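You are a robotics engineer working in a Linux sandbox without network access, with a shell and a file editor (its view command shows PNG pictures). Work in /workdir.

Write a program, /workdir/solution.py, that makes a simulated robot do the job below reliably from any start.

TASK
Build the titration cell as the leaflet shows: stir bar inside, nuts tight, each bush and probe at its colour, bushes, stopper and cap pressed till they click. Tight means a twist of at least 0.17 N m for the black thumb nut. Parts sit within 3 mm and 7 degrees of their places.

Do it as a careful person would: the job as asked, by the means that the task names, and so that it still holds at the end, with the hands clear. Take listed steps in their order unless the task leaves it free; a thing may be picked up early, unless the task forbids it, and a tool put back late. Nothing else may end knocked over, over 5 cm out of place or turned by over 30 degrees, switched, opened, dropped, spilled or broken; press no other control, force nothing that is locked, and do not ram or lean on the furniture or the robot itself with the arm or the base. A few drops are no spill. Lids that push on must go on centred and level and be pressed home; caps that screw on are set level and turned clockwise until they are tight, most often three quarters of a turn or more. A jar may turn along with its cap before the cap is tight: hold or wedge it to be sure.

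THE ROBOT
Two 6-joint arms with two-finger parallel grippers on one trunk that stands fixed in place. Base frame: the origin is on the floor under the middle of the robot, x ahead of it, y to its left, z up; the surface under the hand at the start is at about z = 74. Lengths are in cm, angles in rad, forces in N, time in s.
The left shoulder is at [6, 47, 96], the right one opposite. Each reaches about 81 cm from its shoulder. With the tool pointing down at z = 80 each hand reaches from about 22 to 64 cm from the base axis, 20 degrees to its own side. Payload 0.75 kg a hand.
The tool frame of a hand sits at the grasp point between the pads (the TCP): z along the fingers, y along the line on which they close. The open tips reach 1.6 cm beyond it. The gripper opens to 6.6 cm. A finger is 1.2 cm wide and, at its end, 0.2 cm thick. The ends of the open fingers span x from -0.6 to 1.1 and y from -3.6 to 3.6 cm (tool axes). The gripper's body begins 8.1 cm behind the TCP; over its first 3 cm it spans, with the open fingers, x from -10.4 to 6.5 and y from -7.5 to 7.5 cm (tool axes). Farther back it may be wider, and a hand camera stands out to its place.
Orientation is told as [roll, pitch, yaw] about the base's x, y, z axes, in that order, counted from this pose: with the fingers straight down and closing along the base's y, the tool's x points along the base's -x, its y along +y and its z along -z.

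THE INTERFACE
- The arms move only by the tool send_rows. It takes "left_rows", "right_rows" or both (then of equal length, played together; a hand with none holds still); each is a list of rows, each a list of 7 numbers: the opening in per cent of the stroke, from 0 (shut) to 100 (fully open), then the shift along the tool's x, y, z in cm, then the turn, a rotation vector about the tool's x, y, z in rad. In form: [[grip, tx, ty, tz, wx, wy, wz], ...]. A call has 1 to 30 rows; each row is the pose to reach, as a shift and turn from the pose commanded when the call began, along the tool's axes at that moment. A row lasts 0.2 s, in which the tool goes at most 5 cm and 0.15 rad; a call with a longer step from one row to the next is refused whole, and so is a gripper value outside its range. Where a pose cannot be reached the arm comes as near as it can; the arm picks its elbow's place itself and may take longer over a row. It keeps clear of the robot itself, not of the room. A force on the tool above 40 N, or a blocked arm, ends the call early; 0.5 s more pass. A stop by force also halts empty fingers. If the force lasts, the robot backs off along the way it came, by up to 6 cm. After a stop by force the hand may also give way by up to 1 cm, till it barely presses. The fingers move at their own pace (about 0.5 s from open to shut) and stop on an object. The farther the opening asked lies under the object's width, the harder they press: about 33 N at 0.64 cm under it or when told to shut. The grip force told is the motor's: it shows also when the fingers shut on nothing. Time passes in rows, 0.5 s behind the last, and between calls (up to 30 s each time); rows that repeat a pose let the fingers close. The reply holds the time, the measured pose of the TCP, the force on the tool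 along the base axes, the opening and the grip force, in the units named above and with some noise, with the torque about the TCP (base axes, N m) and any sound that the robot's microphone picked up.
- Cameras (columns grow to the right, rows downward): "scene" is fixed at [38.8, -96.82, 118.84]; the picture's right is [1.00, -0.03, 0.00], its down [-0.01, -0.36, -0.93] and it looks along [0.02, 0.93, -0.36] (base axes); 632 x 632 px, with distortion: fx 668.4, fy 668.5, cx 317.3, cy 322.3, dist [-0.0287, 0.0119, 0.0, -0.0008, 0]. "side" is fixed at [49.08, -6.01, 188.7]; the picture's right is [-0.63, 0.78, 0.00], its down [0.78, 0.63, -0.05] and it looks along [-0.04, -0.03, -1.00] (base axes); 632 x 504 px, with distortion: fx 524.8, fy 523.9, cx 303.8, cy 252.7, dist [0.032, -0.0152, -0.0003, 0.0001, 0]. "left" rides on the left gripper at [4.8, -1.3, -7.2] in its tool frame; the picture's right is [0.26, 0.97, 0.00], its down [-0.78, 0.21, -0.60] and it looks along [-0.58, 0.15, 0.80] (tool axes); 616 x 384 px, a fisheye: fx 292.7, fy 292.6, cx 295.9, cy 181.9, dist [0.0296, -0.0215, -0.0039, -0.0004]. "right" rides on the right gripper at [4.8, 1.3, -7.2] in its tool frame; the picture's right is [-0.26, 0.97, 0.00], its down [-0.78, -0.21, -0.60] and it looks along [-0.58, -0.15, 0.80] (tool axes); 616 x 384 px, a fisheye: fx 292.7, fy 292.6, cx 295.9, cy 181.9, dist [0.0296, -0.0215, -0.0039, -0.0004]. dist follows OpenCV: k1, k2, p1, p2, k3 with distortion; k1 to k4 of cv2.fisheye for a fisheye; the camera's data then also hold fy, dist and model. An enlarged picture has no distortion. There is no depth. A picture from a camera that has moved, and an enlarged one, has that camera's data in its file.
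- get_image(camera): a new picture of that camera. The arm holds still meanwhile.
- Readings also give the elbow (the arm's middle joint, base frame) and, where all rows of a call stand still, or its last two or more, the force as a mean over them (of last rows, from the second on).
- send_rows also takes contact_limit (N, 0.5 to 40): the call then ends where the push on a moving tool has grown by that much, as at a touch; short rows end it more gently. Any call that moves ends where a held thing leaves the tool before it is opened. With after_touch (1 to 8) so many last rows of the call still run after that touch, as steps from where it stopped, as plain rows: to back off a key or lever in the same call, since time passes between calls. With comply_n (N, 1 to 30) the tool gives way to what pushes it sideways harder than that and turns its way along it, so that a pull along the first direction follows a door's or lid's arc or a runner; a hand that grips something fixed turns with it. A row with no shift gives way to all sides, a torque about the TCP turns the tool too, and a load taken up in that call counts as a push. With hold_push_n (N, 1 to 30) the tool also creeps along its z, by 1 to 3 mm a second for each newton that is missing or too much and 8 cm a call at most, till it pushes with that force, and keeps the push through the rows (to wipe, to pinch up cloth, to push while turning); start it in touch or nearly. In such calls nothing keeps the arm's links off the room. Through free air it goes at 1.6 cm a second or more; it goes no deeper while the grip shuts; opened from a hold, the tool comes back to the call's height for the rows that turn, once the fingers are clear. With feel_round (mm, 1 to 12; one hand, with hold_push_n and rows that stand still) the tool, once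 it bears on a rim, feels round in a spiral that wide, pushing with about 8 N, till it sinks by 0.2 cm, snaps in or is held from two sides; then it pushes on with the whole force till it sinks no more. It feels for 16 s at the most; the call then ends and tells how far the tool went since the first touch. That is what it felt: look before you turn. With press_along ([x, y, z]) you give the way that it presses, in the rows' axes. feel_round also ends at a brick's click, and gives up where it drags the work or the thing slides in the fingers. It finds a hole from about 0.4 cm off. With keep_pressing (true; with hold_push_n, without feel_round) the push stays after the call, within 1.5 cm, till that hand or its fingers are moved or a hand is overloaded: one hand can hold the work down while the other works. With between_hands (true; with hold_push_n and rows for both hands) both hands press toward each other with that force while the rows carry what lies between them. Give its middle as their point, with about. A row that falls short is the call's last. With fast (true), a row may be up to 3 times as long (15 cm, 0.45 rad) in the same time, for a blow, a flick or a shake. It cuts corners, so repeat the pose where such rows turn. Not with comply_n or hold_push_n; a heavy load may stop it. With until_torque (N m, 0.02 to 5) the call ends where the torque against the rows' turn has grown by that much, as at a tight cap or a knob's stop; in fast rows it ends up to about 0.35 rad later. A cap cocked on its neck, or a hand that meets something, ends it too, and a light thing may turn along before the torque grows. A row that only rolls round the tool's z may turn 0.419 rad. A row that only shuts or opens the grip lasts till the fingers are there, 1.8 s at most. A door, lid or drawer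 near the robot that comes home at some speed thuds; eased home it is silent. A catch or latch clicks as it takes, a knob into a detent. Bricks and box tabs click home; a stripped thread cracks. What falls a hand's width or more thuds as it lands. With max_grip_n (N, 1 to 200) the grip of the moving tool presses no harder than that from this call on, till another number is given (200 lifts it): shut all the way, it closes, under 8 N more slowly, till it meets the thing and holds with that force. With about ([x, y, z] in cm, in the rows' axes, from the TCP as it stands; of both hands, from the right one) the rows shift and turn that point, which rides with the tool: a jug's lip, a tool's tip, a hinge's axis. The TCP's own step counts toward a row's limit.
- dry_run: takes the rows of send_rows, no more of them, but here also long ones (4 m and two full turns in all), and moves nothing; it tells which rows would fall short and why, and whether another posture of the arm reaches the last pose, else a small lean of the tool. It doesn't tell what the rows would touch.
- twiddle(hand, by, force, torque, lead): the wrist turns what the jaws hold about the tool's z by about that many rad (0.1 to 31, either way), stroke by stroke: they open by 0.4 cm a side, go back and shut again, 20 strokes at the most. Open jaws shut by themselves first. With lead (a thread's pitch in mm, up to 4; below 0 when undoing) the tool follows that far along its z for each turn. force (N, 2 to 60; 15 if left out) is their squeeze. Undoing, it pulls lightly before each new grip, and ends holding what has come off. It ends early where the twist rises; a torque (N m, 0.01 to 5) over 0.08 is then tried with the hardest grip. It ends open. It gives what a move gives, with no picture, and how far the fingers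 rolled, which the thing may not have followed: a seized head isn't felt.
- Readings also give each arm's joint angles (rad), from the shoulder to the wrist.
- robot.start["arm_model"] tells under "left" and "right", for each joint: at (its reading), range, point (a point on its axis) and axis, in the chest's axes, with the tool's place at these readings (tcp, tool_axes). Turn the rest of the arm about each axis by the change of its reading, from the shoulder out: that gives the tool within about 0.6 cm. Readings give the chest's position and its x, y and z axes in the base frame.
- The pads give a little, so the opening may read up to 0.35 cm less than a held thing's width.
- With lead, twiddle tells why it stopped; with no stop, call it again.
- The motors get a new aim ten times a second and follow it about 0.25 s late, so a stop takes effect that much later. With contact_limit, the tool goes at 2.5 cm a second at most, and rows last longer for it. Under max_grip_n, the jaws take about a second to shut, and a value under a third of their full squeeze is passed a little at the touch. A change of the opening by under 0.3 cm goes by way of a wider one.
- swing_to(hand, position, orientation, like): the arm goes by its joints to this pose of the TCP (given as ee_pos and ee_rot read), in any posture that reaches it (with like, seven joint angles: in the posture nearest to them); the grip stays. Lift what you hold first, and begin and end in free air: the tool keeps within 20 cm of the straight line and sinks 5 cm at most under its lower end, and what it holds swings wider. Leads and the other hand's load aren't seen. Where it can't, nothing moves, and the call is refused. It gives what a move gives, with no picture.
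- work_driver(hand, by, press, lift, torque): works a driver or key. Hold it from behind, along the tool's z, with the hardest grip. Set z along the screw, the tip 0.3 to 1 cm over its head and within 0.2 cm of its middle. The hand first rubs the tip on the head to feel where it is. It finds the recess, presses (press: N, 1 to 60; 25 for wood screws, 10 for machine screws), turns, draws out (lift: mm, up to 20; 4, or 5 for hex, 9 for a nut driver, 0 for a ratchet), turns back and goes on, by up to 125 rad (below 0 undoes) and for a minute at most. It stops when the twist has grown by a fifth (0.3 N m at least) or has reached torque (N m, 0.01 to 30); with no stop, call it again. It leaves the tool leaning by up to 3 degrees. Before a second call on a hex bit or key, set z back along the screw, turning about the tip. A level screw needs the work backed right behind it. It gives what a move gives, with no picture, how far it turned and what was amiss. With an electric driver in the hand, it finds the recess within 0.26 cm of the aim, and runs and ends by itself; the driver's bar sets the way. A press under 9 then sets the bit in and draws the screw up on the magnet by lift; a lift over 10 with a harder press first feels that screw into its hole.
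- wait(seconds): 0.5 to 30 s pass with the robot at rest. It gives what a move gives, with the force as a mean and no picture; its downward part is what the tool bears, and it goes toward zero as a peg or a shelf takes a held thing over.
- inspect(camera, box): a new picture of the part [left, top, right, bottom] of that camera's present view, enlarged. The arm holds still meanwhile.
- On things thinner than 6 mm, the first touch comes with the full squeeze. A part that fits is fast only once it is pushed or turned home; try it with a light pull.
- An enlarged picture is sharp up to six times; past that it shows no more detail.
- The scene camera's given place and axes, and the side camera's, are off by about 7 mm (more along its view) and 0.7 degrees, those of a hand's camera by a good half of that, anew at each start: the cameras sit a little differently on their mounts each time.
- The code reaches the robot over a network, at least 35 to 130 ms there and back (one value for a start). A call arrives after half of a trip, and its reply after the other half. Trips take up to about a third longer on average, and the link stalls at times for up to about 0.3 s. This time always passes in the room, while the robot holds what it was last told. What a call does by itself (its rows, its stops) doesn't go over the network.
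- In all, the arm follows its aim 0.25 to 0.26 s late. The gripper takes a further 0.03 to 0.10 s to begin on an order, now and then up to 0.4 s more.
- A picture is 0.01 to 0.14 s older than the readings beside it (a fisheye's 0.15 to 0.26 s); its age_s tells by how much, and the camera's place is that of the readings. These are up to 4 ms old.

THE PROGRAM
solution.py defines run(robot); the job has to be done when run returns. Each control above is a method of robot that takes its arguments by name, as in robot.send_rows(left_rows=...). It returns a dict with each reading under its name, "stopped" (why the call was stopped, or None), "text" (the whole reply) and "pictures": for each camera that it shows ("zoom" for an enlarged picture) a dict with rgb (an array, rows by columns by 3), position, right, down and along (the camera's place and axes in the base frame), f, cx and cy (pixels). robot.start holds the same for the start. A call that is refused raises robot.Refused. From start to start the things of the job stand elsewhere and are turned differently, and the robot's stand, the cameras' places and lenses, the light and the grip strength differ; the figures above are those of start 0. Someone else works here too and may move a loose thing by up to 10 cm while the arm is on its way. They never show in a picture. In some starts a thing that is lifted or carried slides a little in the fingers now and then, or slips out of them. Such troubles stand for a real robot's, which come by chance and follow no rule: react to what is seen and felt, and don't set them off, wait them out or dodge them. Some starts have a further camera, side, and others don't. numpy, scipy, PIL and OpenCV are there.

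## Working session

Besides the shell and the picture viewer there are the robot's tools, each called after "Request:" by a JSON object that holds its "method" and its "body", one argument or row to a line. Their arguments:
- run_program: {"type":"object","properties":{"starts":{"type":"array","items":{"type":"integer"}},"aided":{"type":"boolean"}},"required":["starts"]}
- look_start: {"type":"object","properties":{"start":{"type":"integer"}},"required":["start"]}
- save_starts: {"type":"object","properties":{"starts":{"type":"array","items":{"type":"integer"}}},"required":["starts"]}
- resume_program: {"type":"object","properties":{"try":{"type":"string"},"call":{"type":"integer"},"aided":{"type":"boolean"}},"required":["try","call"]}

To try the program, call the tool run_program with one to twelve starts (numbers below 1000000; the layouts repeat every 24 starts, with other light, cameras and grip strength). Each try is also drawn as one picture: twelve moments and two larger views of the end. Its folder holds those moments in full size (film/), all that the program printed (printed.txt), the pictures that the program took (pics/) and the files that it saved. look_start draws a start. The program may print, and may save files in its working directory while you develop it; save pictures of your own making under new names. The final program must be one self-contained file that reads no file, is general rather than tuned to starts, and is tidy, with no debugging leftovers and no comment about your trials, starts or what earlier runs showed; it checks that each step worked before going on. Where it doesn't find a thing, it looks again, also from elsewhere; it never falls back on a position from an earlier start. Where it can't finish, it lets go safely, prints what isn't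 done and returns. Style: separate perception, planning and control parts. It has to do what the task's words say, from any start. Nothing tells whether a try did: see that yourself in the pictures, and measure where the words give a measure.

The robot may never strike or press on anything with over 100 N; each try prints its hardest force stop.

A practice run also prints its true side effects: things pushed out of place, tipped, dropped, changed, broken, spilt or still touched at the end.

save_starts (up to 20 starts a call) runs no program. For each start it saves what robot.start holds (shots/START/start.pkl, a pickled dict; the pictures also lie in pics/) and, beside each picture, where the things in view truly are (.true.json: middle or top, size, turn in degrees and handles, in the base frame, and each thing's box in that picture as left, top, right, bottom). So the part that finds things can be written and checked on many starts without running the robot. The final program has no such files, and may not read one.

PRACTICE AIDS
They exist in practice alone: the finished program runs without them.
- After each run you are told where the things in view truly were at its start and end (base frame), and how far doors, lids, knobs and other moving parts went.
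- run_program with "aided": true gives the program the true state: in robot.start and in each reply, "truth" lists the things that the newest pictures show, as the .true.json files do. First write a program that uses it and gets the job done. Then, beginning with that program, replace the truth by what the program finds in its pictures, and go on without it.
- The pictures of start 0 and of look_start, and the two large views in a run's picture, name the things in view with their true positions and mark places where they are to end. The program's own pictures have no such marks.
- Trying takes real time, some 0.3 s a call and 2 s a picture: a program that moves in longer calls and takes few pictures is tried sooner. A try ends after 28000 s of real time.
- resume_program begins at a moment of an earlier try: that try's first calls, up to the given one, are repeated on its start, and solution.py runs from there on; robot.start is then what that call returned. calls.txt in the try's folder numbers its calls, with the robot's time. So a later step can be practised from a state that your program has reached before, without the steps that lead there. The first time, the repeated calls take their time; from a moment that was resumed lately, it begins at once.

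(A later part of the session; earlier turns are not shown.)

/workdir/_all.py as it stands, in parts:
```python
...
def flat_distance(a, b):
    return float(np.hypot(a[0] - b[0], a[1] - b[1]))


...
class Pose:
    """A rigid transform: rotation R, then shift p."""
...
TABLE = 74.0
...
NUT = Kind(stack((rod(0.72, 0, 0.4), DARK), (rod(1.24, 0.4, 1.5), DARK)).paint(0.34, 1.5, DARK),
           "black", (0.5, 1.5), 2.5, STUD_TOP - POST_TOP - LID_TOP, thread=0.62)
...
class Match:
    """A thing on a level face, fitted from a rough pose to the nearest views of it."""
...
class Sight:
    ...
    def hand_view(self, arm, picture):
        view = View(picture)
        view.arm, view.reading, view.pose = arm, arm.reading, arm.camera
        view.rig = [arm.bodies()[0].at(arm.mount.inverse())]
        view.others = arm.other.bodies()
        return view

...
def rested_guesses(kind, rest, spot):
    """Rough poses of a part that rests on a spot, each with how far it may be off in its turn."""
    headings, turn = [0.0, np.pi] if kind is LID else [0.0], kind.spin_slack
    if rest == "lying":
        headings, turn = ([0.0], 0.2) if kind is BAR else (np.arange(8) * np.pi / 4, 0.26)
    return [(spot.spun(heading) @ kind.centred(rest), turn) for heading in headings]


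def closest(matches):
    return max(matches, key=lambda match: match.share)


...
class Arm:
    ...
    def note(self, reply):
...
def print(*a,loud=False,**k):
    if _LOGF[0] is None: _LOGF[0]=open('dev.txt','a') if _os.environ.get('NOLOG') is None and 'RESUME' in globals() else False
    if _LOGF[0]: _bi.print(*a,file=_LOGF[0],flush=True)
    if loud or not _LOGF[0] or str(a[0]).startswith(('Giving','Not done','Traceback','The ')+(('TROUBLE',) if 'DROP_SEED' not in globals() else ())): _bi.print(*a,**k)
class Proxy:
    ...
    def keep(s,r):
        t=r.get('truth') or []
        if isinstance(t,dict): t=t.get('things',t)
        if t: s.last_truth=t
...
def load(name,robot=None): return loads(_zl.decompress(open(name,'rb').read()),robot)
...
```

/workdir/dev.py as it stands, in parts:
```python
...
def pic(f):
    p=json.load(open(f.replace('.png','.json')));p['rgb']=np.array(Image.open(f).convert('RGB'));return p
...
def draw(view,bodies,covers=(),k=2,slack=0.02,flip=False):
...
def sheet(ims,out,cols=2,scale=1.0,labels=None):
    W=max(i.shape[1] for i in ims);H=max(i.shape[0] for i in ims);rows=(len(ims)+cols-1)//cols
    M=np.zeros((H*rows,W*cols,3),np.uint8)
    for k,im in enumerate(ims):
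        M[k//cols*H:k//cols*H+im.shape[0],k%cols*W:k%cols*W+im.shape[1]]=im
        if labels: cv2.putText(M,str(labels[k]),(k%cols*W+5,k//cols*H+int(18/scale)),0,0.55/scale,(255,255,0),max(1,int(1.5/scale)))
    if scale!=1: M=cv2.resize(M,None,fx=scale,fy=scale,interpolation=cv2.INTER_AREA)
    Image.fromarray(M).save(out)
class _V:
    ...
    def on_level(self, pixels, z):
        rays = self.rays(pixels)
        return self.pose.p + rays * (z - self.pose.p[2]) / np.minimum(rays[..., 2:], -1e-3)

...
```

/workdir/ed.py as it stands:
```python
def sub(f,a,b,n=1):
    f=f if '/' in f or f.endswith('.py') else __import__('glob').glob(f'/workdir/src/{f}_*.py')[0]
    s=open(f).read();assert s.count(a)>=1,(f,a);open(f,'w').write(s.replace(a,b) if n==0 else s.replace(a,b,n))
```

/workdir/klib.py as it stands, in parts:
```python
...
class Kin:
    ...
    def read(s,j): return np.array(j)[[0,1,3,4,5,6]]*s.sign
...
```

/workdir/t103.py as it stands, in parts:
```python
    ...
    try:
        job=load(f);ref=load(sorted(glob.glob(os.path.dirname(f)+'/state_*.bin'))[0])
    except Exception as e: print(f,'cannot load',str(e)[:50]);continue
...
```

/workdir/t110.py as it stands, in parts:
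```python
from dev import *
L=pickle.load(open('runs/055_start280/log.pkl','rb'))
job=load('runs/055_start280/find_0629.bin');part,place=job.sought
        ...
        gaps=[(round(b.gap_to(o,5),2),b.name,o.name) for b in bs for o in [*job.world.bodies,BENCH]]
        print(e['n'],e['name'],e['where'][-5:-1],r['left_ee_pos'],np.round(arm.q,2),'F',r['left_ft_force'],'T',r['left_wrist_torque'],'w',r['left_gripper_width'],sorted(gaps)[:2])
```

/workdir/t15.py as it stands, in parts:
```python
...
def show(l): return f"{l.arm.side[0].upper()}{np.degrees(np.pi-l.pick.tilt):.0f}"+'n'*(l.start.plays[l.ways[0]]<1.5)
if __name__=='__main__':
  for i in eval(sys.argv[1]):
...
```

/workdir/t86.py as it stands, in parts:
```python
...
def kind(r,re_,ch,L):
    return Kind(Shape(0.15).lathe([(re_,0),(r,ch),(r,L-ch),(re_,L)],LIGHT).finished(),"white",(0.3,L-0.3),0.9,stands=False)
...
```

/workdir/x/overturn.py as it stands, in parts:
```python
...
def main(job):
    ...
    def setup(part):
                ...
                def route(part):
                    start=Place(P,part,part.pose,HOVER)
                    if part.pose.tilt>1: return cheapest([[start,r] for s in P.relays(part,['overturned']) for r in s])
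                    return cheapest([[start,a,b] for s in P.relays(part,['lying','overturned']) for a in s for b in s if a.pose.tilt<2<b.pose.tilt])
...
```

```bash
cd /workdir && cp bak/solution_final_048.py solution.py; for s in 264 266 267 271 280 285; do echo "=== $s"; grep -v "enter\|HEARD\|grip\|REFUSED" runs/056_start$s/dev.txt | sed -n '/SET left/,$p' | grep -A7 "^SET" | cut -c1-150 | grep -v "^--\|finding\|^\[\|  at "; done
```

```text
=== 264
SET left thumb nut True [([44.6, 25.4, 74.7], 180), ([31.6, 21.1, 74.7], 0)] meant [44.98 25.58 74.75]
    match left thumb nut 1.05@44.7,25.4,74.7 0.71@44.8,25.3,74.8 0.63@44.3,25.7,75.2
leg left thumb nut [('left', 20, np.float64(2.5))]
  spot#6 left thumb nut 0.81
  gauge#7 left thumb nut [0.71 0.95 0.9  1.  ]
  gauge#8 left thumb nut [0.69 0.96 0.91 1.  ]
SET orange bush True [([44.8, 25.6, 75.1], 180)] meant [44.98 25.58 75.1 ]
    match orange bush 0.92@45.0,25.5,75.1 0.75@44.8,25.6,75.1 0.48@44.7,25.5,75.0
leg orange bush [('left', 54, np.float64(4.6)), ('left', 20, np.float64(6.4))]
  spot#11 orange bush 0.96
leg orange bush [('left', 20, np.float64(6.4))]
  spot#12 orange bush 0.85
  gauge#13 orange bush [0.76 0.93 0.97 0.92]
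SET stopper True [([45.0, 25.4, 75.5], 180)] meant [44.98 25.58 75.5 ]
    match stopper 0.92@45.2,25.3,75.5 0.51@45.2,25.4,75.5 0.50@45.2,26.0,74.8
leg stopper [('left', 54, np.float64(4.6)), ('left', 42, np.float64(3.6))]
  spot#19 stopper 0.96
leg stopper [('left', 42, np.float64(3.6))]
  spot#20 stopper 0.78
  gauge#21 stopper [0.92 0.98 1.   0.97]
SET cap True [([39.9, -24.4, 74.7], 180)] meant [ 39.98 -24.42  74.65]
    match cap 1.09@39.9,-24.3,74.6 0.94@40.0,-24.3,74.6 0.59@39.9,-24.3,75.1
leg cap [('right', 51, np.float64(5.1)), ('left', 35, np.float64(3.2))]
  spot#28 cap 0.83
leg cap [('left', 35, np.float64(3.2))]
  spot#29 cap 0.88
  gauge#30 cap [0.66 0.81 0.74 0.88]
=== 266
SET left thumb nut True [] meant [35.99 16.86 74.75]
    match left thumb nut 1.05@36.2,16.9,74.7 0.75@36.3,16.8,74.7 0.65@35.7,17.0,75.2
leg left thumb nut [('left', 42, np.float64(2.5))]
  spot#8 left thumb nut 0.81
  gauge#9 left thumb nut [0.65 0.97 0.96 0.98]
  gauge#10 left thumb nut [0.76 0.96 0.95 0.97]
SET orange bush True [([35.9, 2.0, 75.1], 180)] meant [35.99  1.86 75.1 ]
    match orange bush 0.94@36.1,1.8,75.1 0.77@36.0,2.0,75.1 0.50@35.9,1.9,75.0
leg orange bush [('left', 54, np.float64(4.6)), ('left', 20, np.float64(5.8))]
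  spot#13 orange bush 0.95
leg orange bush [('left', 20, np.float64(5.8))]
  spot#14 orange bush 0.79
  gauge#15 orange bush [0.75 0.96 0.97 0.96]
=== 267
SET left thumb nut True [] meant [55.09 20.53 74.75]
    match left thumb nut 1.02@55.0,20.6,74.7 0.74@55.1,20.5,74.7 0.50@54.4,20.5,75.2
leg left thumb nut [('left', 28, np.float64(2.3))]
  spot#7 left thumb nut 0.78
  gauge#8 left thumb nut [0.39 0.95 0.9  1.  ]
  gauge#9 left thumb nut [0.66 0.96 0.92 1.  ]
  gauge#10 left thumb nut [0.37 0.98 0.97 0.99]
SET orange bush True [([45.4, 25.6, 75.1], 180)] meant [45.09 25.53 75.1 ]
    match orange bush 0.95@45.1,25.6,75.1 0.80@44.9,25.7,75.1 0.56@44.8,25.6,75.0
leg orange bush [('left', 54, np.float64(4.6)), ('left', 20, np.float64(5.7))]
  spot#17 orange bush 0.95
leg orange bush [('left', 20, np.float64(5.7))]
  spot#18 orange bush 0.87
  gauge#19 orange bush [0.79 0.95 0.98 0.94]
SET stopper True [([40.6, -29.7, 75.5], 180)] meant [ 40.09 -29.47  75.5 ]
    match stopper 0.75@40.3,-29.7,75.5 0.47@40.3,-29.6,75.5 0.45@40.2,-29.8,74.8
leg stopper [('right', 54, np.float64(4.6)), ('right', 28, np.float64(3.8))]
  spot#23 stopper 0.88
leg stopper [('right', 28, np.float64(3.8))]
  spot#24 stopper 0.73
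  gauge#25 stopper [0.97 0.97 0.99 0.97]
SET cap True [] meant [ 40.09 -39.47  74.65]
    match cap 1.06@40.0,-39.6,74.6 0.89@40.0,-39.6,74.6 0.69@39.8,-39.6,75.1
leg cap [('right', 54, np.float64(4.7)), ('right', 20, np.float64(3.7))]
  spot#32 cap 0.76
leg cap [('right', 20, np.float64(3.7))]
  spot#33 cap 1.0
  gauge#34 cap [0.99 0.88 0.89 0.88]
=== 271
SET left thumb nut True [] meant [54.86 19.52 74.75]
    match left thumb nut 1.00@55.0,19.5,74.7 0.72@55.1,19.5,74.7 0.51@54.4,19.5,75.2
leg left thumb nut [('left', 28, np.float64(2.3))]
  spot#6 left thumb nut 0.78
  gauge#7 left thumb nut [0.69 0.95 0.92 0.98]
  gauge#8 left thumb nut [0.66 0.95 0.93 0.98]
SET orange bush True [([55.3, 19.5, 75.1], 180)] meant [54.86 19.52 75.1 ]
    match orange bush 0.95@54.9,19.5,75.1 0.80@54.7,19.7,75.1 0.56@54.5,19.5,75.0
leg orange bush [('left', 54, np.float64(4.6)), ('left', 20, np.float64(5.2))]
  spot#11 orange bush 0.93
leg orange bush [('left', 20, np.float64(5.2))]
  spot#12 orange bush 0.76
  gauge#13 orange bush [0.77 0.97 0.96 0.97]
=== 280
SET left thumb nut True [([54.1, 20.6, 74.7], 180), ([33.8, 14.6, 74.7], 0)] meant [54.73 19.98 74.75]
    match left thumb nut 1.03@54.6,19.9,74.7 0.70@54.7,19.9,74.8 0.60@54.2,20.3,75.2
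leg left thumb nut [('left', 48, np.float64(3.4))]
  spot#7 left thumb nut 0.96
leg left thumb nut [('left', 54, np.float64(4.9)), ('left', 20, np.float64(3.7))]
  spot#8 left thumb nut 0.97
leg left thumb nut [('left', 20, np.float64(3.7))]
SET orange bush True [([54.1, 20.5, 75.1], 180)] meant [54.73 19.98 75.1 ]
    match orange bush 0.93@54.8,19.8,75.1 0.79@54.6,19.9,75.1 0.49@54.5,20.0,75.0
leg orange bush [('left', 54, np.float64(5.8)), ('left', 48, np.float64(5.2)), ('left', 48, np.float64(5.5))]
  spot#14 orange bush 0.92
leg orange bush [('left', 48, np.float64(5.3)), ('right', 28, np.float64(2.4))]
  spot#15 orange bush 0.8
leg orange bush [('right', 28, np.float64(2.4))]
SET stopper True [([39.7, -14.5, 75.5], 180)] meant [ 39.73 -15.02  75.5 ]
    match stopper 0.79@39.8,-15.1,75.5 0.44@40.4,-14.9,74.8 0.43@39.9,-15.7,74.8
leg stopper [('right', 54, np.float64(4.7)), ('right', 35, np.float64(3.9))]
  spot#21 stopper 0.95
leg stopper [('right', 35, np.float64(3.9))]
  spot#22 stopper 0.7
  gauge#23 stopper [0.89 0.94 0.88 0.97]
SET cap True [] meant [ 39.73 -15.02  74.65]
    match cap 1.06@39.8,-14.9,74.6 0.91@39.8,-14.9,74.7 0.63@39.7,-14.9,75.1
leg cap [('right', 54, np.float64(4.7)), ('right', 20, np.float64(3.8))]
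  spot#30 cap 0.79
leg cap [('right', 20, np.float64(3.8))]
  spot#31 cap 1.0
  gauge#32 cap [1.   0.88 0.87 0.88]
=== 285
SET left thumb nut True [([34.6, 28.2, 74.7], 0), ([34.0, 21.5, 74.7], 180)] meant [33.83 21.22 74.75]
    match left thumb nut 1.03@33.6,21.6,74.7 0.71@33.7,21.5,74.7 0.46@33.1,21.6,75.2
leg left thumb nut [('left', 35, np.float64(2.7))]
  spot#6 left thumb nut 0.78
  gauge#7 left thumb nut [0.7  0.96 0.93 0.98]
  gauge#8 left thumb nut [0.71 0.95 0.92 0.96]
SET orange bush True [] meant [35.48  4.13 75.1 ]
    match orange bush 0.95@35.7,4.3,75.1 0.78@35.6,4.5,75.1 0.58@35.3,4.4,75.0
leg orange bush [('left', 54, np.float64(4.7)), ('left', 48, np.float64(5.4)), ('left', 28, np.float64(2.6))]
  spot#11 orange bush 0.93
leg orange bush [('left', 48, np.float64(5.6)), ('left', 28, np.float64(2.5))]
  spot#12 orange bush 0.82
leg orange bush [('left', 28, np.float64(2.5))]
SET stopper True [([36.0, -0.8, 75.5], 180)] meant [35.48 -0.87 75.5 ]
    match stopper 0.71@35.6,-1.0,75.5 0.46@35.5,-0.9,75.5 0.40@36.4,-1.0,74.8
leg stopper [('left', 54, np.float64(4.7)), ('left', 35, np.float64(3.8))]
  spot#18 stopper 0.96
leg stopper [('left', 35, np.float64(3.8))]
  spot#19 stopper 0.73
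  gauge#20 stopper [0.85 0.99 0.98 0.99]
SET cap True [([41.3, -30.8, 74.7], 180)] meant [ 40.48 -30.87  74.65]
    match cap 1.03@40.7,-30.9,74.6 0.95@40.8,-30.8,74.6 0.58@40.7,-30.9,75.1
leg cap [('right', 51, np.float64(5.0)), ('right', 42, np.float64(3.4))]
  spot#27 cap 0.8
leg cap [('right', 42, np.float64(3.4))]
  spot#28 cap 0.69
  gauge#29 cap [0.71 0.87 0.85 0.89]
```

```bash
cd /workdir && sed -n '/SET orange/,$p' runs/056_start271/dev.txt | cut -c1-150 | head -40; sed -n '/SET orange/,$p' runs/056_start266/dev.txt | cut -c1-150 | head -40; python3 - <<'EOF'
from dev import *
ims=[np.array(Image.open(f)) for f in ('runs/056_start271/dbg_013.jpg','runs/056_start266/dbg_015.jpg')]
sheet(ims,'/tmp/a.png',1)
EOF
```

```text
SET orange bush True [([55.3, 19.5, 75.1], 180)] meant [54.86 19.52 75.1 ]
  finding orange bush [54.86 19.52]
    match orange bush 0.95@54.9,19.5,75.1 0.80@54.7,19.7,75.1 0.56@54.5,19.5,75.0
leg orange bush [('left', 54, np.float64(4.6)), ('left', 20, np.float64(5.2))]
  spot#11 orange bush 0.93
   grip 1.81 [ 0.033  0.066  0.023 -0.004  0.004 -0.002]
REFUSED swing_to it found no way there; nothing moved
leg orange bush [('left', 20, np.float64(5.2))]
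  spot#12 orange bush 0.76
   grip 1.85 [ 0.051  0.059  0.016 -0.001 -0.    -0.001]
  gauge#13 orange bush [0.77 0.97 0.96 0.97]
  enter h 1.06 [-0.01 -0.01  0.91 -0.03  0.  ] F [-2.1  1.5  6. ] T [ 0.33 -0.11  0.13] w 1.85
  enter h 0.95 [-0.21  0.1   0.74  0.77  0.  ] F [-12.9   9.2   9.2] T [ 0.17 -0.02  0.02] w 1.85
  enter h 0.86 [-0.18  0.19  1.24  0.77  0.01] F [-6.1  5.9 12.6] T [ 0.23 -0.04  0.06] w 1.85
TROUBLE the orange bush does not go into its seat
Trying again: the orange bush does not go into its seat
  gauge#14 orange bush [0.77 0.98 0.98 0.97]
  enter h 0.97 [ 0.01  0.03 -0.23  0.35 -0.  ] F [-0.9  0.3  4.5] T [ 0.13 -0.06 -0.12] w 1.85
  enter h 1.00 [-0.13  0.08  0.7   0.91  0.  ] F [-11.8   7.5   9.4] T [ 0.51 -0.17  0.26] w 1.85
  enter h 0.84 [-0.18  0.17  1.12  0.72  0.  ] F [-7.9  8.  11. ] T [ 0.06  0.   -0.16] w 1.85
TROUBLE the orange bush does not go into its seat
Trying again: the orange bush does not go into its seat
  gauge#15 orange bush [0.75 0.97 0.96 0.98]
  enter h 1.11 [-0.08 -0.06  1.39 -0.26  0.01] F [-4.4  2.8  6. ] T [ 0.38 -0.13  0.11] w 1.85
  enter h 1.02 [-0.27  0.02  0.85  0.64  0.  ] F [-10.6   8.2   9.9] T [ 0.17 -0.02  0.05] w 1.85
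  enter h 1.00 [-0.35  0.12  1.3   1.53  0.01] F [-9.8  6.9 14.8] T [ 0.67 -0.22  0.48] w 1.85
TROUBLE the orange bush does not go into its seat
Trying again: the orange bush does not go into its seat
  gauge#16 orange bush [0.75 0.98 0.98 0.97]
  enter h 1.01 [-0.09  0.02  0.52  0.47  0.  ] F [-6.4  4.7  7.1] T [ 0.15 -0.01 -0.14] w 1.85
  enter h 0.98 [-0.34  0.17  0.97  0.79  0.  ] F [-3.2  3.5  7.5] T [-0.09  0.07 -0.27] w 1.85
  enter h 0.96 [-0.36  0.2   1.5   1.15  0.01] F [ 0.4  0.  12.6] T [ 0.07 -0.12  0.02] w 1.85
TROUBLE the orange bush does not go into its seat
Trying again: the orange bush does not go into its seat
  gauge#17 orange bush [0.76 0.98 0.98 0.97]
  enter h 1.09 [-0.04 -0.01  0.98  0.48  0.  ] F [-8.6  3.5  7.5] T [ 0.28 -0.1   0.19] w 1.85
  enter h 0.96 [-0.35  0.21  0.78  0.69  0.  ] F [-10.8   7.2   8.6] T [-0.14  0.01 -0.17] w 1.85
  enter h 0.94 [-0.41  0.27  1.51  0.79  0.01] F [-0.3  0.9 11.9] T [-0.01 -0.04 -0.08] w 1.85
TROUBLE the orange bush does not go into its seat
Trying again: the orange bush does not go into its seat
SET orange bush True [([35.9, 2.0, 75.1], 180)] meant [35.99  1.86 75.1 ]
  finding orange bush [35.99  1.86]
    match orange bush 0.94@36.1,1.8,75.1 0.77@36.0,2.0,75.1 0.50@35.9,1.9,75.0
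leg orange bush [('left', 54, np.float64(4.6)), ('left', 20, np.float64(5.8))]
  spot#13 orange bush 0.95
   grip 1.85 [ 0.031 -0.032 -0.073  0.008 -0.007  0.006]
REFUSED swing_to it found no way there; nothing moved
REFUSED swing_to it found no way there; nothing moved
leg orange bush [('left', 20, np.float64(5.8))]
  spot#14 orange bush 0.79
   grip 1.85 [ 0.134  0.067  0.042  0.001 -0.007  0.001]
REFUSED swing_to it found no way there; nothing moved
  gauge#15 orange bush [0.75 0.96 0.97 0.96]
  enter h 1.12 [-0.06  0.13  0.3   0.03  0.  ] F [-8.   5.8  4.7] T [ 0.23 -0.12  0.12] w 1.85
  enter h 1.07 [-0.22  0.2   0.99  0.4   0.  ] F [-4.7  5.5  9.1] T [ 0.29 -0.04 -0.1 ] w 1.85
  enter h 0.99 [-0.25  0.25  1.24  1.35  0.  ] F [-0.7  1.7 10.5] T [-0.03  0.08 -0.34] w 1.85
TROUBLE the orange bush does not go into its seat
Trying again: the orange bush does not go into its seat
  gauge#16 orange bush [0.8  0.98 0.98 0.98]
  enter h 1.01 [ 0.03 -0.01 -0.92  0.37 -0.  ] F [-3.2  2.9  4.9] T [ 0.21 -0.1  -0.01] w 1.85
  enter h 0.92 [-0.13  0.13  0.74  0.52  0.  ] F [-14.    9.4   7.4] T [ 0.08 -0.08  0.18] w 1.85
  enter h 0.80 [-0.17  0.13  1.24  0.61  0.  ] F [0.7 3.  9.7] T [ 0.07  0.1  -0.22] w 1.85
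TROUBLE the orange bush does not go into its seat
Trying again: the orange bush does not go into its seat
  HEARD 310 snap wait ['install', 'persist', 'take_stock', '__call__']
  STOP 311 send_rows stopped in row 3 (left hand): the force on the tool passed its limit at 40 N (the readings
  HEARD 311 pop send_rows ['glide', 'track', 'send', '__call__']
TROUBLE stopped in row 3 (left hand): the force on the tool passed its limit at 40 N (the readings are from after the stop); the commanded pose is now
Trying again: stopped in row 3 (left hand): the force on the tool passed its limit at 40 N (the readings are from after the stop); the commanded pose 
  STOP 313 send_rows stopped in row 4 (left hand): the force on the tool passed its limit at 40 N (the readings
TROUBLE stopped in row 4 (left hand): the force on the tool passed its limit at 40 N (the readings are from after the stop); the commanded pose is now
Trying again: stopped in row 4 (left hand): the force on the tool passed its limit at 40 N (the readings are from after the stop); the commanded pose 
  gauge#17 orange bush [0.81 0.95 0.95 0.95]
  enter h 0.98 [ 0.   -0.03 -0.79 -0.05 -0.  ] F [0.4 0.5 3. ] T [ 0.09 -0.04 -0.08] w 1.84
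  enter h 0.68 [-0.08  0.08  0.68 -0.05  0.  ] F [-14.2   9.1   7.7] T [ 0.38 -0.23  0.35] w 1.84
  enter h 0.65 [-0.1   0.11  0.86  0.8   0.  ] F [ 1.2  2.3 11. ] T [ 0.32 -0.01 -0.14] w 1.84
TROUBLE the orange bush does not go into its seat
Trying again: the orange bush does not go into its seat
  gauge#18 orange bush [0.77 0.92 0.96 0.9 ]
  enter h 0.88 [ 0.02 -0.01  1.47 -0.05  0.  ] F [-12.    6.5   4.4] T [ 0.14 -0.18  0.19] w 1.83
```

View /tmp/a.png

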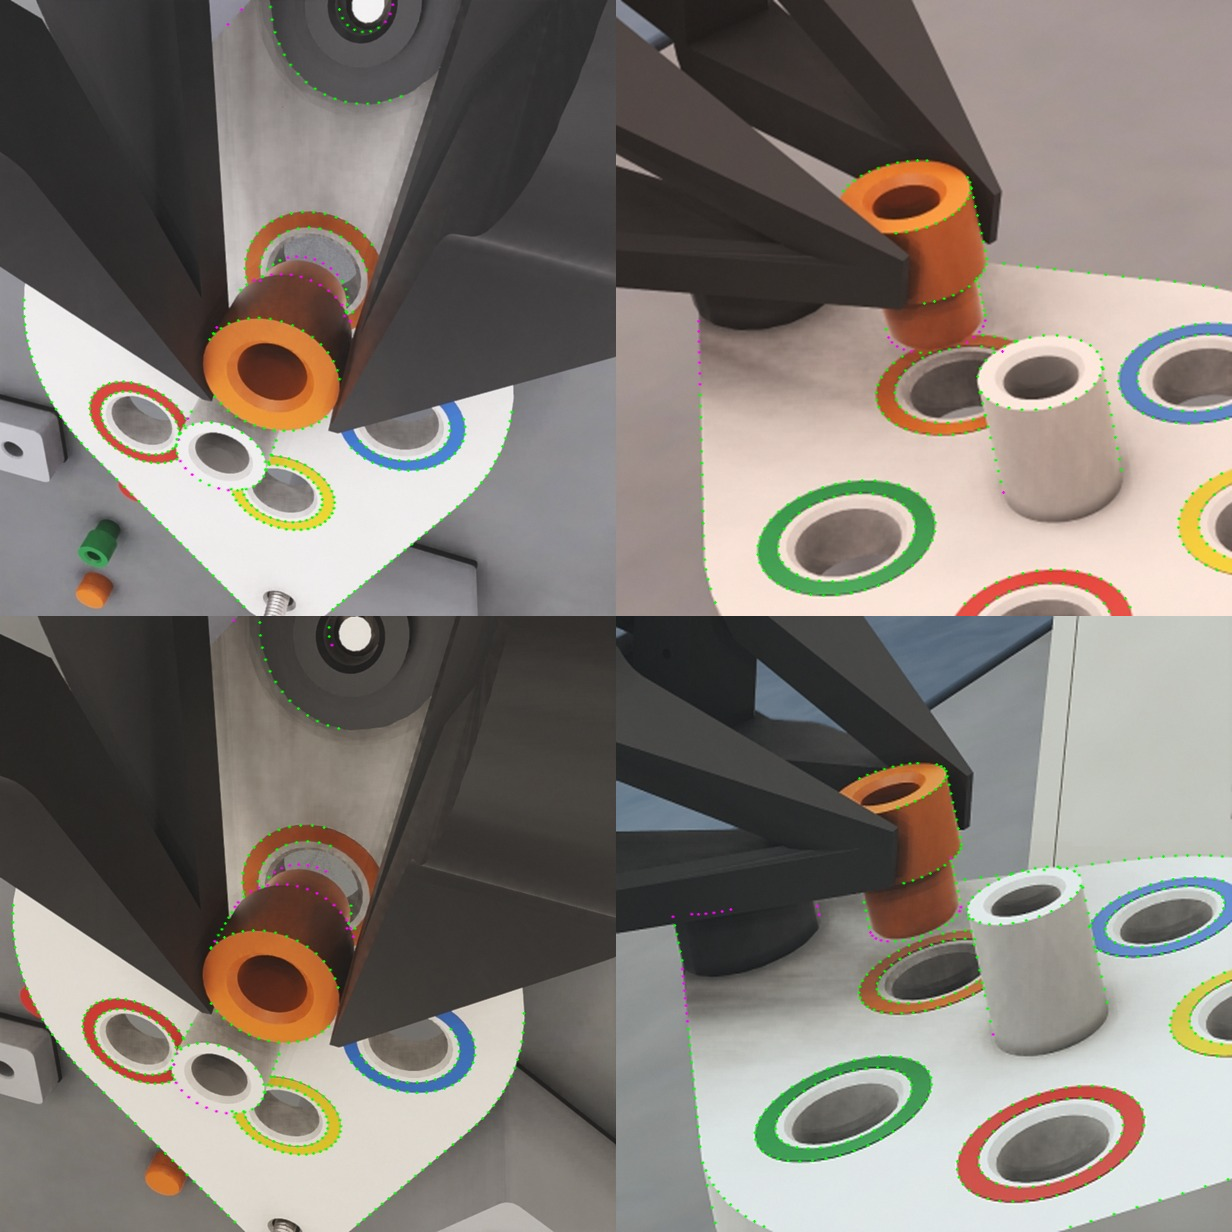

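```bash
cd /workdir && export OMP_NUM_THREADS=1 && ls runs/056_start264/pics | head -8; cat t15.py; cat > t112.py <<'EOF'
from dev import *
import re
def spots(d):
    L=pickle.load(open(d+'/log.pkl','rb'));job=load(sorted(glob.glob(d+'/state_*.bin'))[0])
    names=re.findall(r'spot#(\d+) (.*) ([\d.]+)\n',open(d+'/dev.txt').read())
    calls=[e for e in L if 'r' in e and e['name']=='inspect' and 'spot' in e['where']]
    for e,(k,name,share) in zip(calls,names):
        part=[p for p in job.world.parts if p.name==name][0]
        if 'overturned' not in part.kind.rests: continue
        arm=job.arms[e['kw']['camera']=='right']
        r=[x['r'] for x in L if 'r' in x and x['n']<=e['n'] and 'left_ee_pos' in x['r']][-1]
        for a in job.arms: a.note(r)
        f=glob.glob(d+'/pics/%03d_*.png'%e['n'])
        if not f: continue
        view=job.sight.hand_view(arm,pic(f[0]))
        T=e['r'].get('truth') or []
        key=name.replace(' bush',' port').replace('left ','').replace('right ','')
        at=view.on_level(view.size/2.0,TABLE+part.kind.length/2)
        T=[t for t in T if key in t['name'] and flat_distance(np.array(t['centre']),at)<3]
        yield job,part,view,at,(T[0]['tilt'] if T else None),k,share
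if __name__=='__main__':
  for d in sys.argv[1:]:
    for job,part,view,at,tilt,k,share in spots(d):
        out=[]
        for rest in ('upright','overturned'):
            out.append(closest(Match(part,*g,[view],[]) for g in rested_guesses(part.kind,rest,Pose([*at[:2],TABLE]))).share)
        print(part.name.split()[-1],'tilt',tilt,'up %.2f over %.2f'%tuple(out),'run',share,d[5:],k,flush=True)
EOF
(timeout 500 python3 t112.py runs/056_* runs/055_start26* > /tmp/s1.txt &  timeout 500 python3 t112.py runs/055_start2[78]* > /tmp/s2.txt; wait); sort /tmp/s1.txt /tmp/s2.txt | awk '{k=$1" "$3; n[k]++; s[k]=s[k]" "$5"/"$7} END{for(k in n) print k, n[k], s[k]}' | sed 's/0\././g' | sort
```

```text
000_left.json
000_left.png
000_right.json
000_right.png
000_scene.json
000_scene.png
000_side.json
000_side.png
from dev import *
import tab,time
C={**pickle.load(open('cells0.pkl','rb')),**pickle.load(open('cells1.pkl','rb'))};C[15]=np.array([48,10,74.])
NAME={'long stir bar':'stir bar','cell lid':'lid','blue electrode':'blue probe','yellow temperature probe':'yellow probe','red dosing tip':'red probe','green gas frit':'green probe','orange drying tube':'orange probe','orange drying tube cap':'cap','purple stopper':'stopper'}
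class R:
    Refused=Exception
def true_job(i):
    R.start=pickle.load(open(f'shots/{i}/start.pkl','rb'));j=Job(R);w=j.world
    w.cell.pose=Pose([round((C[i][0]-3)/5)*5+3,round(C[i][1]/5)*5,74]);P={p.name:p for p in w.parts};nuts=['left thumb nut','right thumb nut']
    for t in tab.truth(i):
        n=nuts.pop(0) if 'nut' in t['name'] else NAME.get(t['name'],t['name'].replace('port ',''));p=P[n]
        pose=Pose(R=rot_z(np.radians(t['yaw'])+(np.pi/2 if n=='lid' else 0)))@list(p.kind.rests.values())[0]
        p.pose=pose.shifted((t['centre']-p.at(pose).middle)*[1,1,0]+UP*74)
    for p in w.parts:
        if p.pose is None: p.pose=Pose(w.cell.pose.p+[-18,-8*(1+w.parts.index(p)%3),0])@list(p.kind.rests.values())[0];print('unseen',p.name)
    w.fixtures=[rack_around([p.pose.p[:2] for p in w.parts if 'probe' in p.name]),Body('block',BLOCK,Pose(w.cell.pose.p+[-15,-17,0]))]
    w.ground=slab(outline(np.vstack([b.pose(b.shape.hull.corners) for b in w.bodies])[:,:2]),0,148)
    for a in j.arms: a.reading=j.planner.watching(a)
    return j
def show(l): return f"{l.arm.side[0].upper()}{np.degrees(np.pi-l.pick.tilt):.0f}"+'n'*(l.start.plays[l.ways[0]]<1.5)
if __name__=='__main__':
  for i in eval(sys.argv[1]):
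    j=true_job(i);out=[];t0=time.time()
    for step in j.world.steps:
        for p in sorted(step,key=lambda p:-flat_distance(p.home.p,j.arms[1].linkage.shoulder)):
            t=time.time();legs=j.planner.route(p);n=''.join(x[0] for x in p.name.split())
            out.append(n+':'+('NONE' if not legs else '+'.join(map(show,legs))+f'={sum(l.cost-LEG_COST for l in legs):.1f}')+(f'({time.time()-t:.0f}s)' if time.time()-t>2 else ''))
            p.pose=p.home if p.kind is not BAR else Pose(p.home.p)@BAR.rests['lying']
    print(i,j.world.cell.pose.p[:2],' '.join(out),round(time.time()-t0),flush=True)
bush 0 5  .10/.11 .12/.01 .15/.21 .29/.17 .40/.38
bush None 11  .00/.00 .00/.00 .00/.00 .08/.13 .12/.16 .15/.16 .15/.29 .21/.16 .21/.29 .24/.23 .24/.25
cap 90 2  .06/.12 .15/.17
cap None 2  .00/.00 .00/.00
nut None 2  .00/.00 .12/.17
stopper None 1  .01/.29
```

```bash
cd /workdir && ls runs/056_start264/pics | grep png | tr '\n' ' '; python3 - <<'EOF'
import pickle
L=pickle.load(open('runs/056_start264/log.pkl','rb'))
print([(e['n'],e['name'][0],e['kw']['camera']) for e in L if 'r' in e and e['name'] in('inspect','get_image')])
EOF
```

```text
000_left.png 000_right.png 000_scene.png 000_side.png 001_scene.png 007_left.png 011_left.png 015_left.png 018_left.png 022_left.png 025_left.png 029_left.png 032_left.png 036_left.png 042_right.png 046_right.png 049_right.png 053_right.png 056_right.png 060_right.png 063_right.png 067_right.png 070_right.png 076_zoom.png 089_zoom.png 090_zoom.png 110_zoom.png 111_zoom.png 117_zoom.png 139_zoom.png 161_scene.png 166_left.png 169_left.png 173_left.png 178_zoom.png 186_zoom.png 187_zoom.png 200_zoom.png 201_zoom.png 202_scene.png 208_zoom.png 232_zoom.png 246_scene.png 251_left.png 254_left.png 257_left.png 263_zoom.png 281_zoom.png 289_zoom.png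 290_zoom.png 316_zoom.png 317_zoom.png 332_zoom.png 333_zoom.png 342_zoom.png 343_zoom.png 344_scene.png 349_zoom.png 372_zoom.png 387_scene.png 391_left.png 394_left.png 397_left.png 402_zoom.png 421_zoom.png 432_zoom.png 433_zoom.png 448_zoom.png 449_zoom.png 450_scene.png 458_zoom.png 466_zoom.png 467_zoom.png 484_zoom.png 485_zoom.png 486_scene.png 491_zoom.png 513_zoom.png 530_scene.png 535_right.png 538_right.png 541_right.png 546_zoom.png 570_zoom.png 579_zoom.png 580_zoom.png 600_zoom.png 601_zoom.png 611_zoom.png 612_zoom.png 613_scene.png [(1, 'g', 'scene'), (6, 'g', 'left'), (9, 'g', 'left'), (12, 'g', 'left'), (15, 'g', 'left'), (18, 'g', 'left'), (21, 'g', 'left'), (24, 'g', 'left'), (27, 'g', 'left'), (30, 'g', 'left'), (35, 'g', 'right'), (38, 'g', 'right'), (41, 'g', 'right'), (44, 'g', 'right'), (47, 'g', 'right'), (50, 'g', 'right'), (53, 'g', 'right'), (56, 'g', 'right'), (59, 'g', 'right'), (64, 'i', 'left'), (74, 'i', 'left'), (75, 'i', 'right'), (92, 'i', 'left'), (93, 'i', 'right'), (98, 'i', 'left'), (115, 'i', 'left'), (133, 'g', 'scene'), (138, 'g', 'left'), (141, 'g', 'left'), (144, 'g', 'left'), (149, 'i', 'left'), (156, 'i', 'left'), (157, 'i', 'right'), (169, 'i', 'left'), (170, 'i', 'right'), (171, 'g', 'scene'), (176, 'i', 'left'), (196, 'i', 'left'), (209, 'g', 'scene'), (214, 'g', 'left'), (217, 'g', 'left'), (220, 'g', 'left'), (225, 'i', 'left'), (241, 'i', 'left'), (248, 'i', 'left'), (249, 'i', 'right'), (274, 'i', 'left'), (275, 'i', 'right'), (289, 'i', 'left'), (290, 'i', 'right'), (299, 'i', 'left'), (300, 'i', 'right'), (301, 'g', 'scene'), (306, 'i', 'left'), (324, 'i', 'left'), (338, 'g', 'scene'), (342, 'g', 'left'), (345, 'g', 'left'), (348, 'g', 'left'), (353, 'i', 'left'), (370, 'i', 'left'), (379, 'i', 'left'), (380, 'i',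 'right'), (395, 'i', 'left'), (396, 'i', 'right'), (397, 'g', 'scene'), (405, 'i', 'right'), (413, 'i', 'right'), (414, 'i', 'left'), (430, 'i', 'right'), (431, 'i', 'left'), (432, 'g', 'scene'), (437, 'i', 'right'), (456, 'i', 'right'), (470, 'g', 'scene'), (475, 'g', 'right'), (478, 'g', 'right'), (481, 'g', 'right'), (486, 'i', 'right'), (507, 'i', 'left'), (515, 'i', 'left'), (516, 'i', 'right'), (535, 'i', 'left'), (536, 'i', 'right'), (546, 'i', 'left'), (547, 'i', 'right'), (548, 'g', 'scene')]
```

```bash
cd /workdir && export OMP_NUM_THREADS=1 && python3 - <<'EOF'
from ed import sub
sub('t112.py',"""        f=glob.glob(d+'/pics/%03d_*.png'%e['n'])
""","""        Z=sorted(glob.glob(d+'/pics/*_zoom.png'),key=lambda f:int(os.path.basename(f).split('_')[0]))
        i=[x['n'] for x in L if 'r' in x and x['name']=='inspect'].index(e['n']);f=Z[i:i+1]
""")
EOF
(timeout 500 python3 t112.py runs/056_* runs/055_start26* > /tmp/s1.txt &  timeout 500 python3 t112.py runs/055_start2[78]* > /tmp/s2.txt; wait); sort /tmp/s1.txt /tmp/s2.txt | awk '{k=$1" "$3; n[k]++; s[k]=s[k]" "$5"/"$7} END{for(k in n) print k, n[k], s[k]}' | sed 's/0\././g' | sort; python3 t15.py "range(12)" > /tmp/r1.txt & python3 t15.py "range(12,24)" > /tmp/r2.txt; wait; cat /tmp/r1.txt /tmp/r2.txt > /tmp/routes_before.txt; grep -o "[a-z]*:[^ ]*\(62\|70\)[^ ]*" /tmp/routes_before.txt | tr '\n' ' '
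```

```text
bush 0 77  .06/.16 .12/.14 .13/.16 .15/.29 .16/.29 .17/.22 .17/.28 .17/.32 .17/.42 .18/.25 .18/.29 .18/.32 .20/.29 .20/.33 .20/.38 .21/.36 .84/.35 .85/.36 .86/.32 .86/.33 .86/.36 .86/.41 .87/.33 .87/.36 .87/.42 .87/.42 .87/.45 .87/.46 .88/.37 .88/.37 .88/.38 .88/.39 .88/.39 .88/.42 .88/.43 .89/.30 .89/.34 .89/.36 .89/.38 .89/.38 .89/.38 .89/.41 .89/.45 .89/.46 .90/.36 .90/.36 .90/.36 .90/.37 .90/.38 .90/.40 .90/.41 .90/.41 .90/.42 .90/.42 .90/.45 .90/.45 .91/.38 .91/.39 .91/.43 .91/.44 .92/.33 .92/.36 .92/.37 .92/.43 .92/.45 .93/.41 .93/.45 .93/.53 .95/.31 1.00/.42 1.00/.44 1.00/.48 1.00/.49 1.00/.49 1.00/.49 1.00/.50 1.00/.51
bush 180 1  .20/.53
bush 90 14  .12/.29 .28/.43 .30/.58 .30/.58 .32/.61 .33/.41 .33/.62 .34/.53 .37/.44 .39/.36 .40/.48 .44/.43 .47/.47 .51/.45
bush None 26  .00/.00 .00/.00 .00/.00 .00/.04 .00/.05 .00/.07 .00/.08 .02/.04 .03/.04 .04/.04 .04/.05 .04/.16 .06/.16 .09/.16 .12/.56 .13/.13 .13/.16 .13/.16 .16/.23 .18/.22 .18/.53 .19/.25 .19/.28 .19/.35 .24/.16 .28/.56
cap 0 11  .16/.19 .17/.19 .32/.22 .92/.65 .92/.65 .94/.63 .94/.65 .95/.63 .98/.61 .99/.33 .99/.65
cap 180 1  .17/.23
cap 90 9  .25/.37 .28/.41 .29/.33 .30/.44 .33/.38 .36/.36 .38/.34 .38/.38 .41/.29
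cap None 8  .00/.00 .00/.16 .11/.23 .16/.16 .18/.00 .18/.17 .20/.15 .20/.22
nut 0 29  .11/.06 .15/.25 .79/.43 .82/.50 .82/.51 .85/.46 .85/.48 .85/.49 .85/.50 .86/.36 .86/.43 .86/.46 .86/.50 .86/.51 .86/.63 .86/.69 .87/.51 .89/.44 .89/.53 .90/.34 .90/.40 .90/.46 .90/.48 .90/.50 .91/.36 .91/.46 .92/.40 .92/.48 .93/.44
nut 180 2  .44/.84 .81/.83
nut 90 7  .23/.52 .39/.48 .45/.32 .45/.46 .47/.52 .49/.50 .53/.50
nut None 22  .00/.00 .00/.00 .00/.00 .00/.01 .01/.01 .02/.01 .06/.06 .06/.17 .07/.13 .07/.17 .08/.32 .08/.34 .08/.35 .10/.08 .10/.14 .10/.16 .13/.16 .13/.26 .13/.54 .24/.31 .78/.77 .78/.80
stopper 0 17  .53/.36 .91/.39 .91/.39 .95/.34 .97/.35 .97/.36 .97/.39 .99/.25 1.00/.36 1.00/.36 1.00/.40 1.00/.41 1.00/.42 1.00/.53 1.00/.56 1.00/.57 1.00/.58
stopper 180 1  .26/.26
stopper 90 9  .26/.47 .26/.48 .29/.47 .33/.34 .40/.59 .45/.52 .45/.53 .50/.51 .55/.53
stopper None 5  .18/.32 .19/.39 .27/.43 .31/.55 .33/.43
op:R62=1.6 
```

```bash
cd /workdir && export OMP_NUM_THREADS=1 && python3 - <<'EOF'
from ed import sub
sub('t112.py',"for a in job.arms: a.note(r)","for a in job.arms: a.note(r);a.bias=Pose()")
EOF
cat > t113.py <<'EOF'
from t112 import *
ims=[];lab=[];keep=[]
for d in sorted(glob.glob('runs/056_*')):
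    for job,part,view,at,tilt,k,share in spots(d):
        keep.append((part.name,view,at,tilt,d,k))
        if part.kind is not NUT or (d[-3:],k) not in (('264','6'),('280','7'),('271','6'),('264','4')): continue
        for rest in ('upright','overturned'):
            m=closest(Match(part,*g,[view],[]) for g in rested_guesses(part.kind,rest,Pose([*at[:2],TABLE])))
            ims.append(draw(m.views[0],[m.body],k=1,flip=True)[108:508,108:508]);lab.append(f'{d[-3:]} {k} tilt {tilt} {rest} {m.share:.2f}')
sheet(ims,'/tmp/a.png',4,1,lab)
EOF
python3 t113.py; sed -n '/^class Shape/,/^class Body/p' src/a_geometry.py
```

```text
class Shape:
    """What a thing looks like (edge samples) and the room it takes (convex solids).

    An edge sample holds its point, its tangent, the normals of the two faces that meet in
    it, and two contrasts as RGB weights: the thing against its background, for when the
    edge is an outline, and the first face against the second, for when both are seen.
    Solids hide what lies behind them or within their halo; glass only takes room.
    """

    def __init__(self, spacing=0.1, solids=(), halo=0.05):
        self.spacing, self.halo = spacing, halo
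        self.edges = np.zeros((0, 6, 3))
        self.solids, self.glass = list(solids), []

    @cached_property
    def hull(self):
        return Solid(np.vstack([solid.corners for solid in self.solids + self.glass]))

    @cached_property
    def skin(self):
        return np.vstack([solid.surface(0.6) for solid in self.solids + self.glass])

    def add_edges(self, points, tangent, first, second, look, crease=ORIGIN):
        columns = np.broadcast_arrays(points, tangent, unit(first), unit(second), look, crease)
        self.edges = np.concatenate([self.edges, np.stack(columns, 1)])
        return self

    def line(self, a, b, first, second, look, crease=ORIGIN):
        a, b = np.array(a, float), np.array(b, float)
        count = max(1, round(np.linalg.norm(b - a) / self.spacing))
        points = a + (b - a) * ((np.arange(count) + 0.5) / count)[:, None]
        return self.add_edges(points, unit(b - a), first, second, look, crease)

    def rim(self, radius, z, first, second, look, crease=ORIGIN, at=(0.0, 0.0)):
        """A level circle between two faces whose normals are given as (radial, upward)."""
        count = int(np.clip(2 * np.pi * radius / self.spacing, 20, 120))
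        radial = at_height(circle(1.0, count), 0.0)
        return self.add_edges(radial * radius + [*at, z], np.cross(UP, radial),
                              radial * first[0] + UP * first[1],
                              radial * second[0] + UP * second[1], look, crease)

    def paint(self, radius, z, contrast, at=(0.0, 0.0)):
        """A circle on a level face, with the contrast of its inside against its outside."""
        return self.rim(radius, z, (-0.01, 1), (0.01, 1), ORIGIN, contrast, at)

    def lathe(self, profile, look, at=(0.0, 0.0), top=ORIGIN, ends=(True, True), solid=True):
        """A convex body of revolution; profile lists (radius, z) from the bottom up."""
        profile = np.array(profile, float)
        steps = np.diff(profile, axis=0)
        normals = [(0, -1), *unit(steps[:, ::-1] * [1, -1]), (0, 1)]
        last = len(profile) - 1
        for k, (radius, z) in enumerate(profile):
            if (k > 0 or ends[0]) and (k < last or ends[1]):
                self.rim(radius, z, normals[k + 1], normals[k], look,
                         top if k == last else ORIGIN, at)
        sides = 40
        spokes = at_height(circle(1.0, sides), 0.0)
        before, after = (at_height(circle(1.0, sides, phase=s * np.pi / sides), 0.0)
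                         for s in (-1, 1))
        for (r0, z0), (r1, z1), (out, up) in zip(profile, profile[1:], normals[1:]):
            if z1 - z0 > 0.25:
                for spoke, a, b in zip(spokes, before, after):
                    self.line(spoke * r0 + [*at, z0], spoke * r1 + [*at, z1],
                              a * out + UP * up, b * out + UP * up, look)
        if solid:
            self.solids.append(Solid(np.vstack([at_height(circle(r, 16, at), z)
                                                for r, z in profile])))
        return self

    def loft(self, lower, upper, look, top=ORIGIN, rims=(None, None)):
        """A convex body between two level polygons (n x 3) that run anticlockwise."""
        normals = unit(np.cross(np.roll(lower, -1, 0) - lower, upper - lower))
        below, above = (look if rim is None else rim for rim in rims)
        for k, normal in enumerate(normals):
            following = (k + 1) % len(lower)
            self.line(upper[k], upper[following], UP, normal, above, top)
            self.line(lower[k], lower[following], normal, -UP, below)
            self.line(lower[k], upper[k], normals[k - 1], normal, look)
        self.solids.append(Solid(np.vstack([lower, upper])))
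        return self

    def prism(self, polygon, z0, z1, look, top=ORIGIN, rims=(None, None)):
        return self.loft(at_height(polygon, z0), at_height(polygon, z1), look, top, rims)

    def finished(self):
        """Drops the samples that have no contrast to look for."""
        self.edges = self.edges[np.abs(self.edges[:, 4:]).sum((1, 2)) > 0]
        return self


class Body:
```

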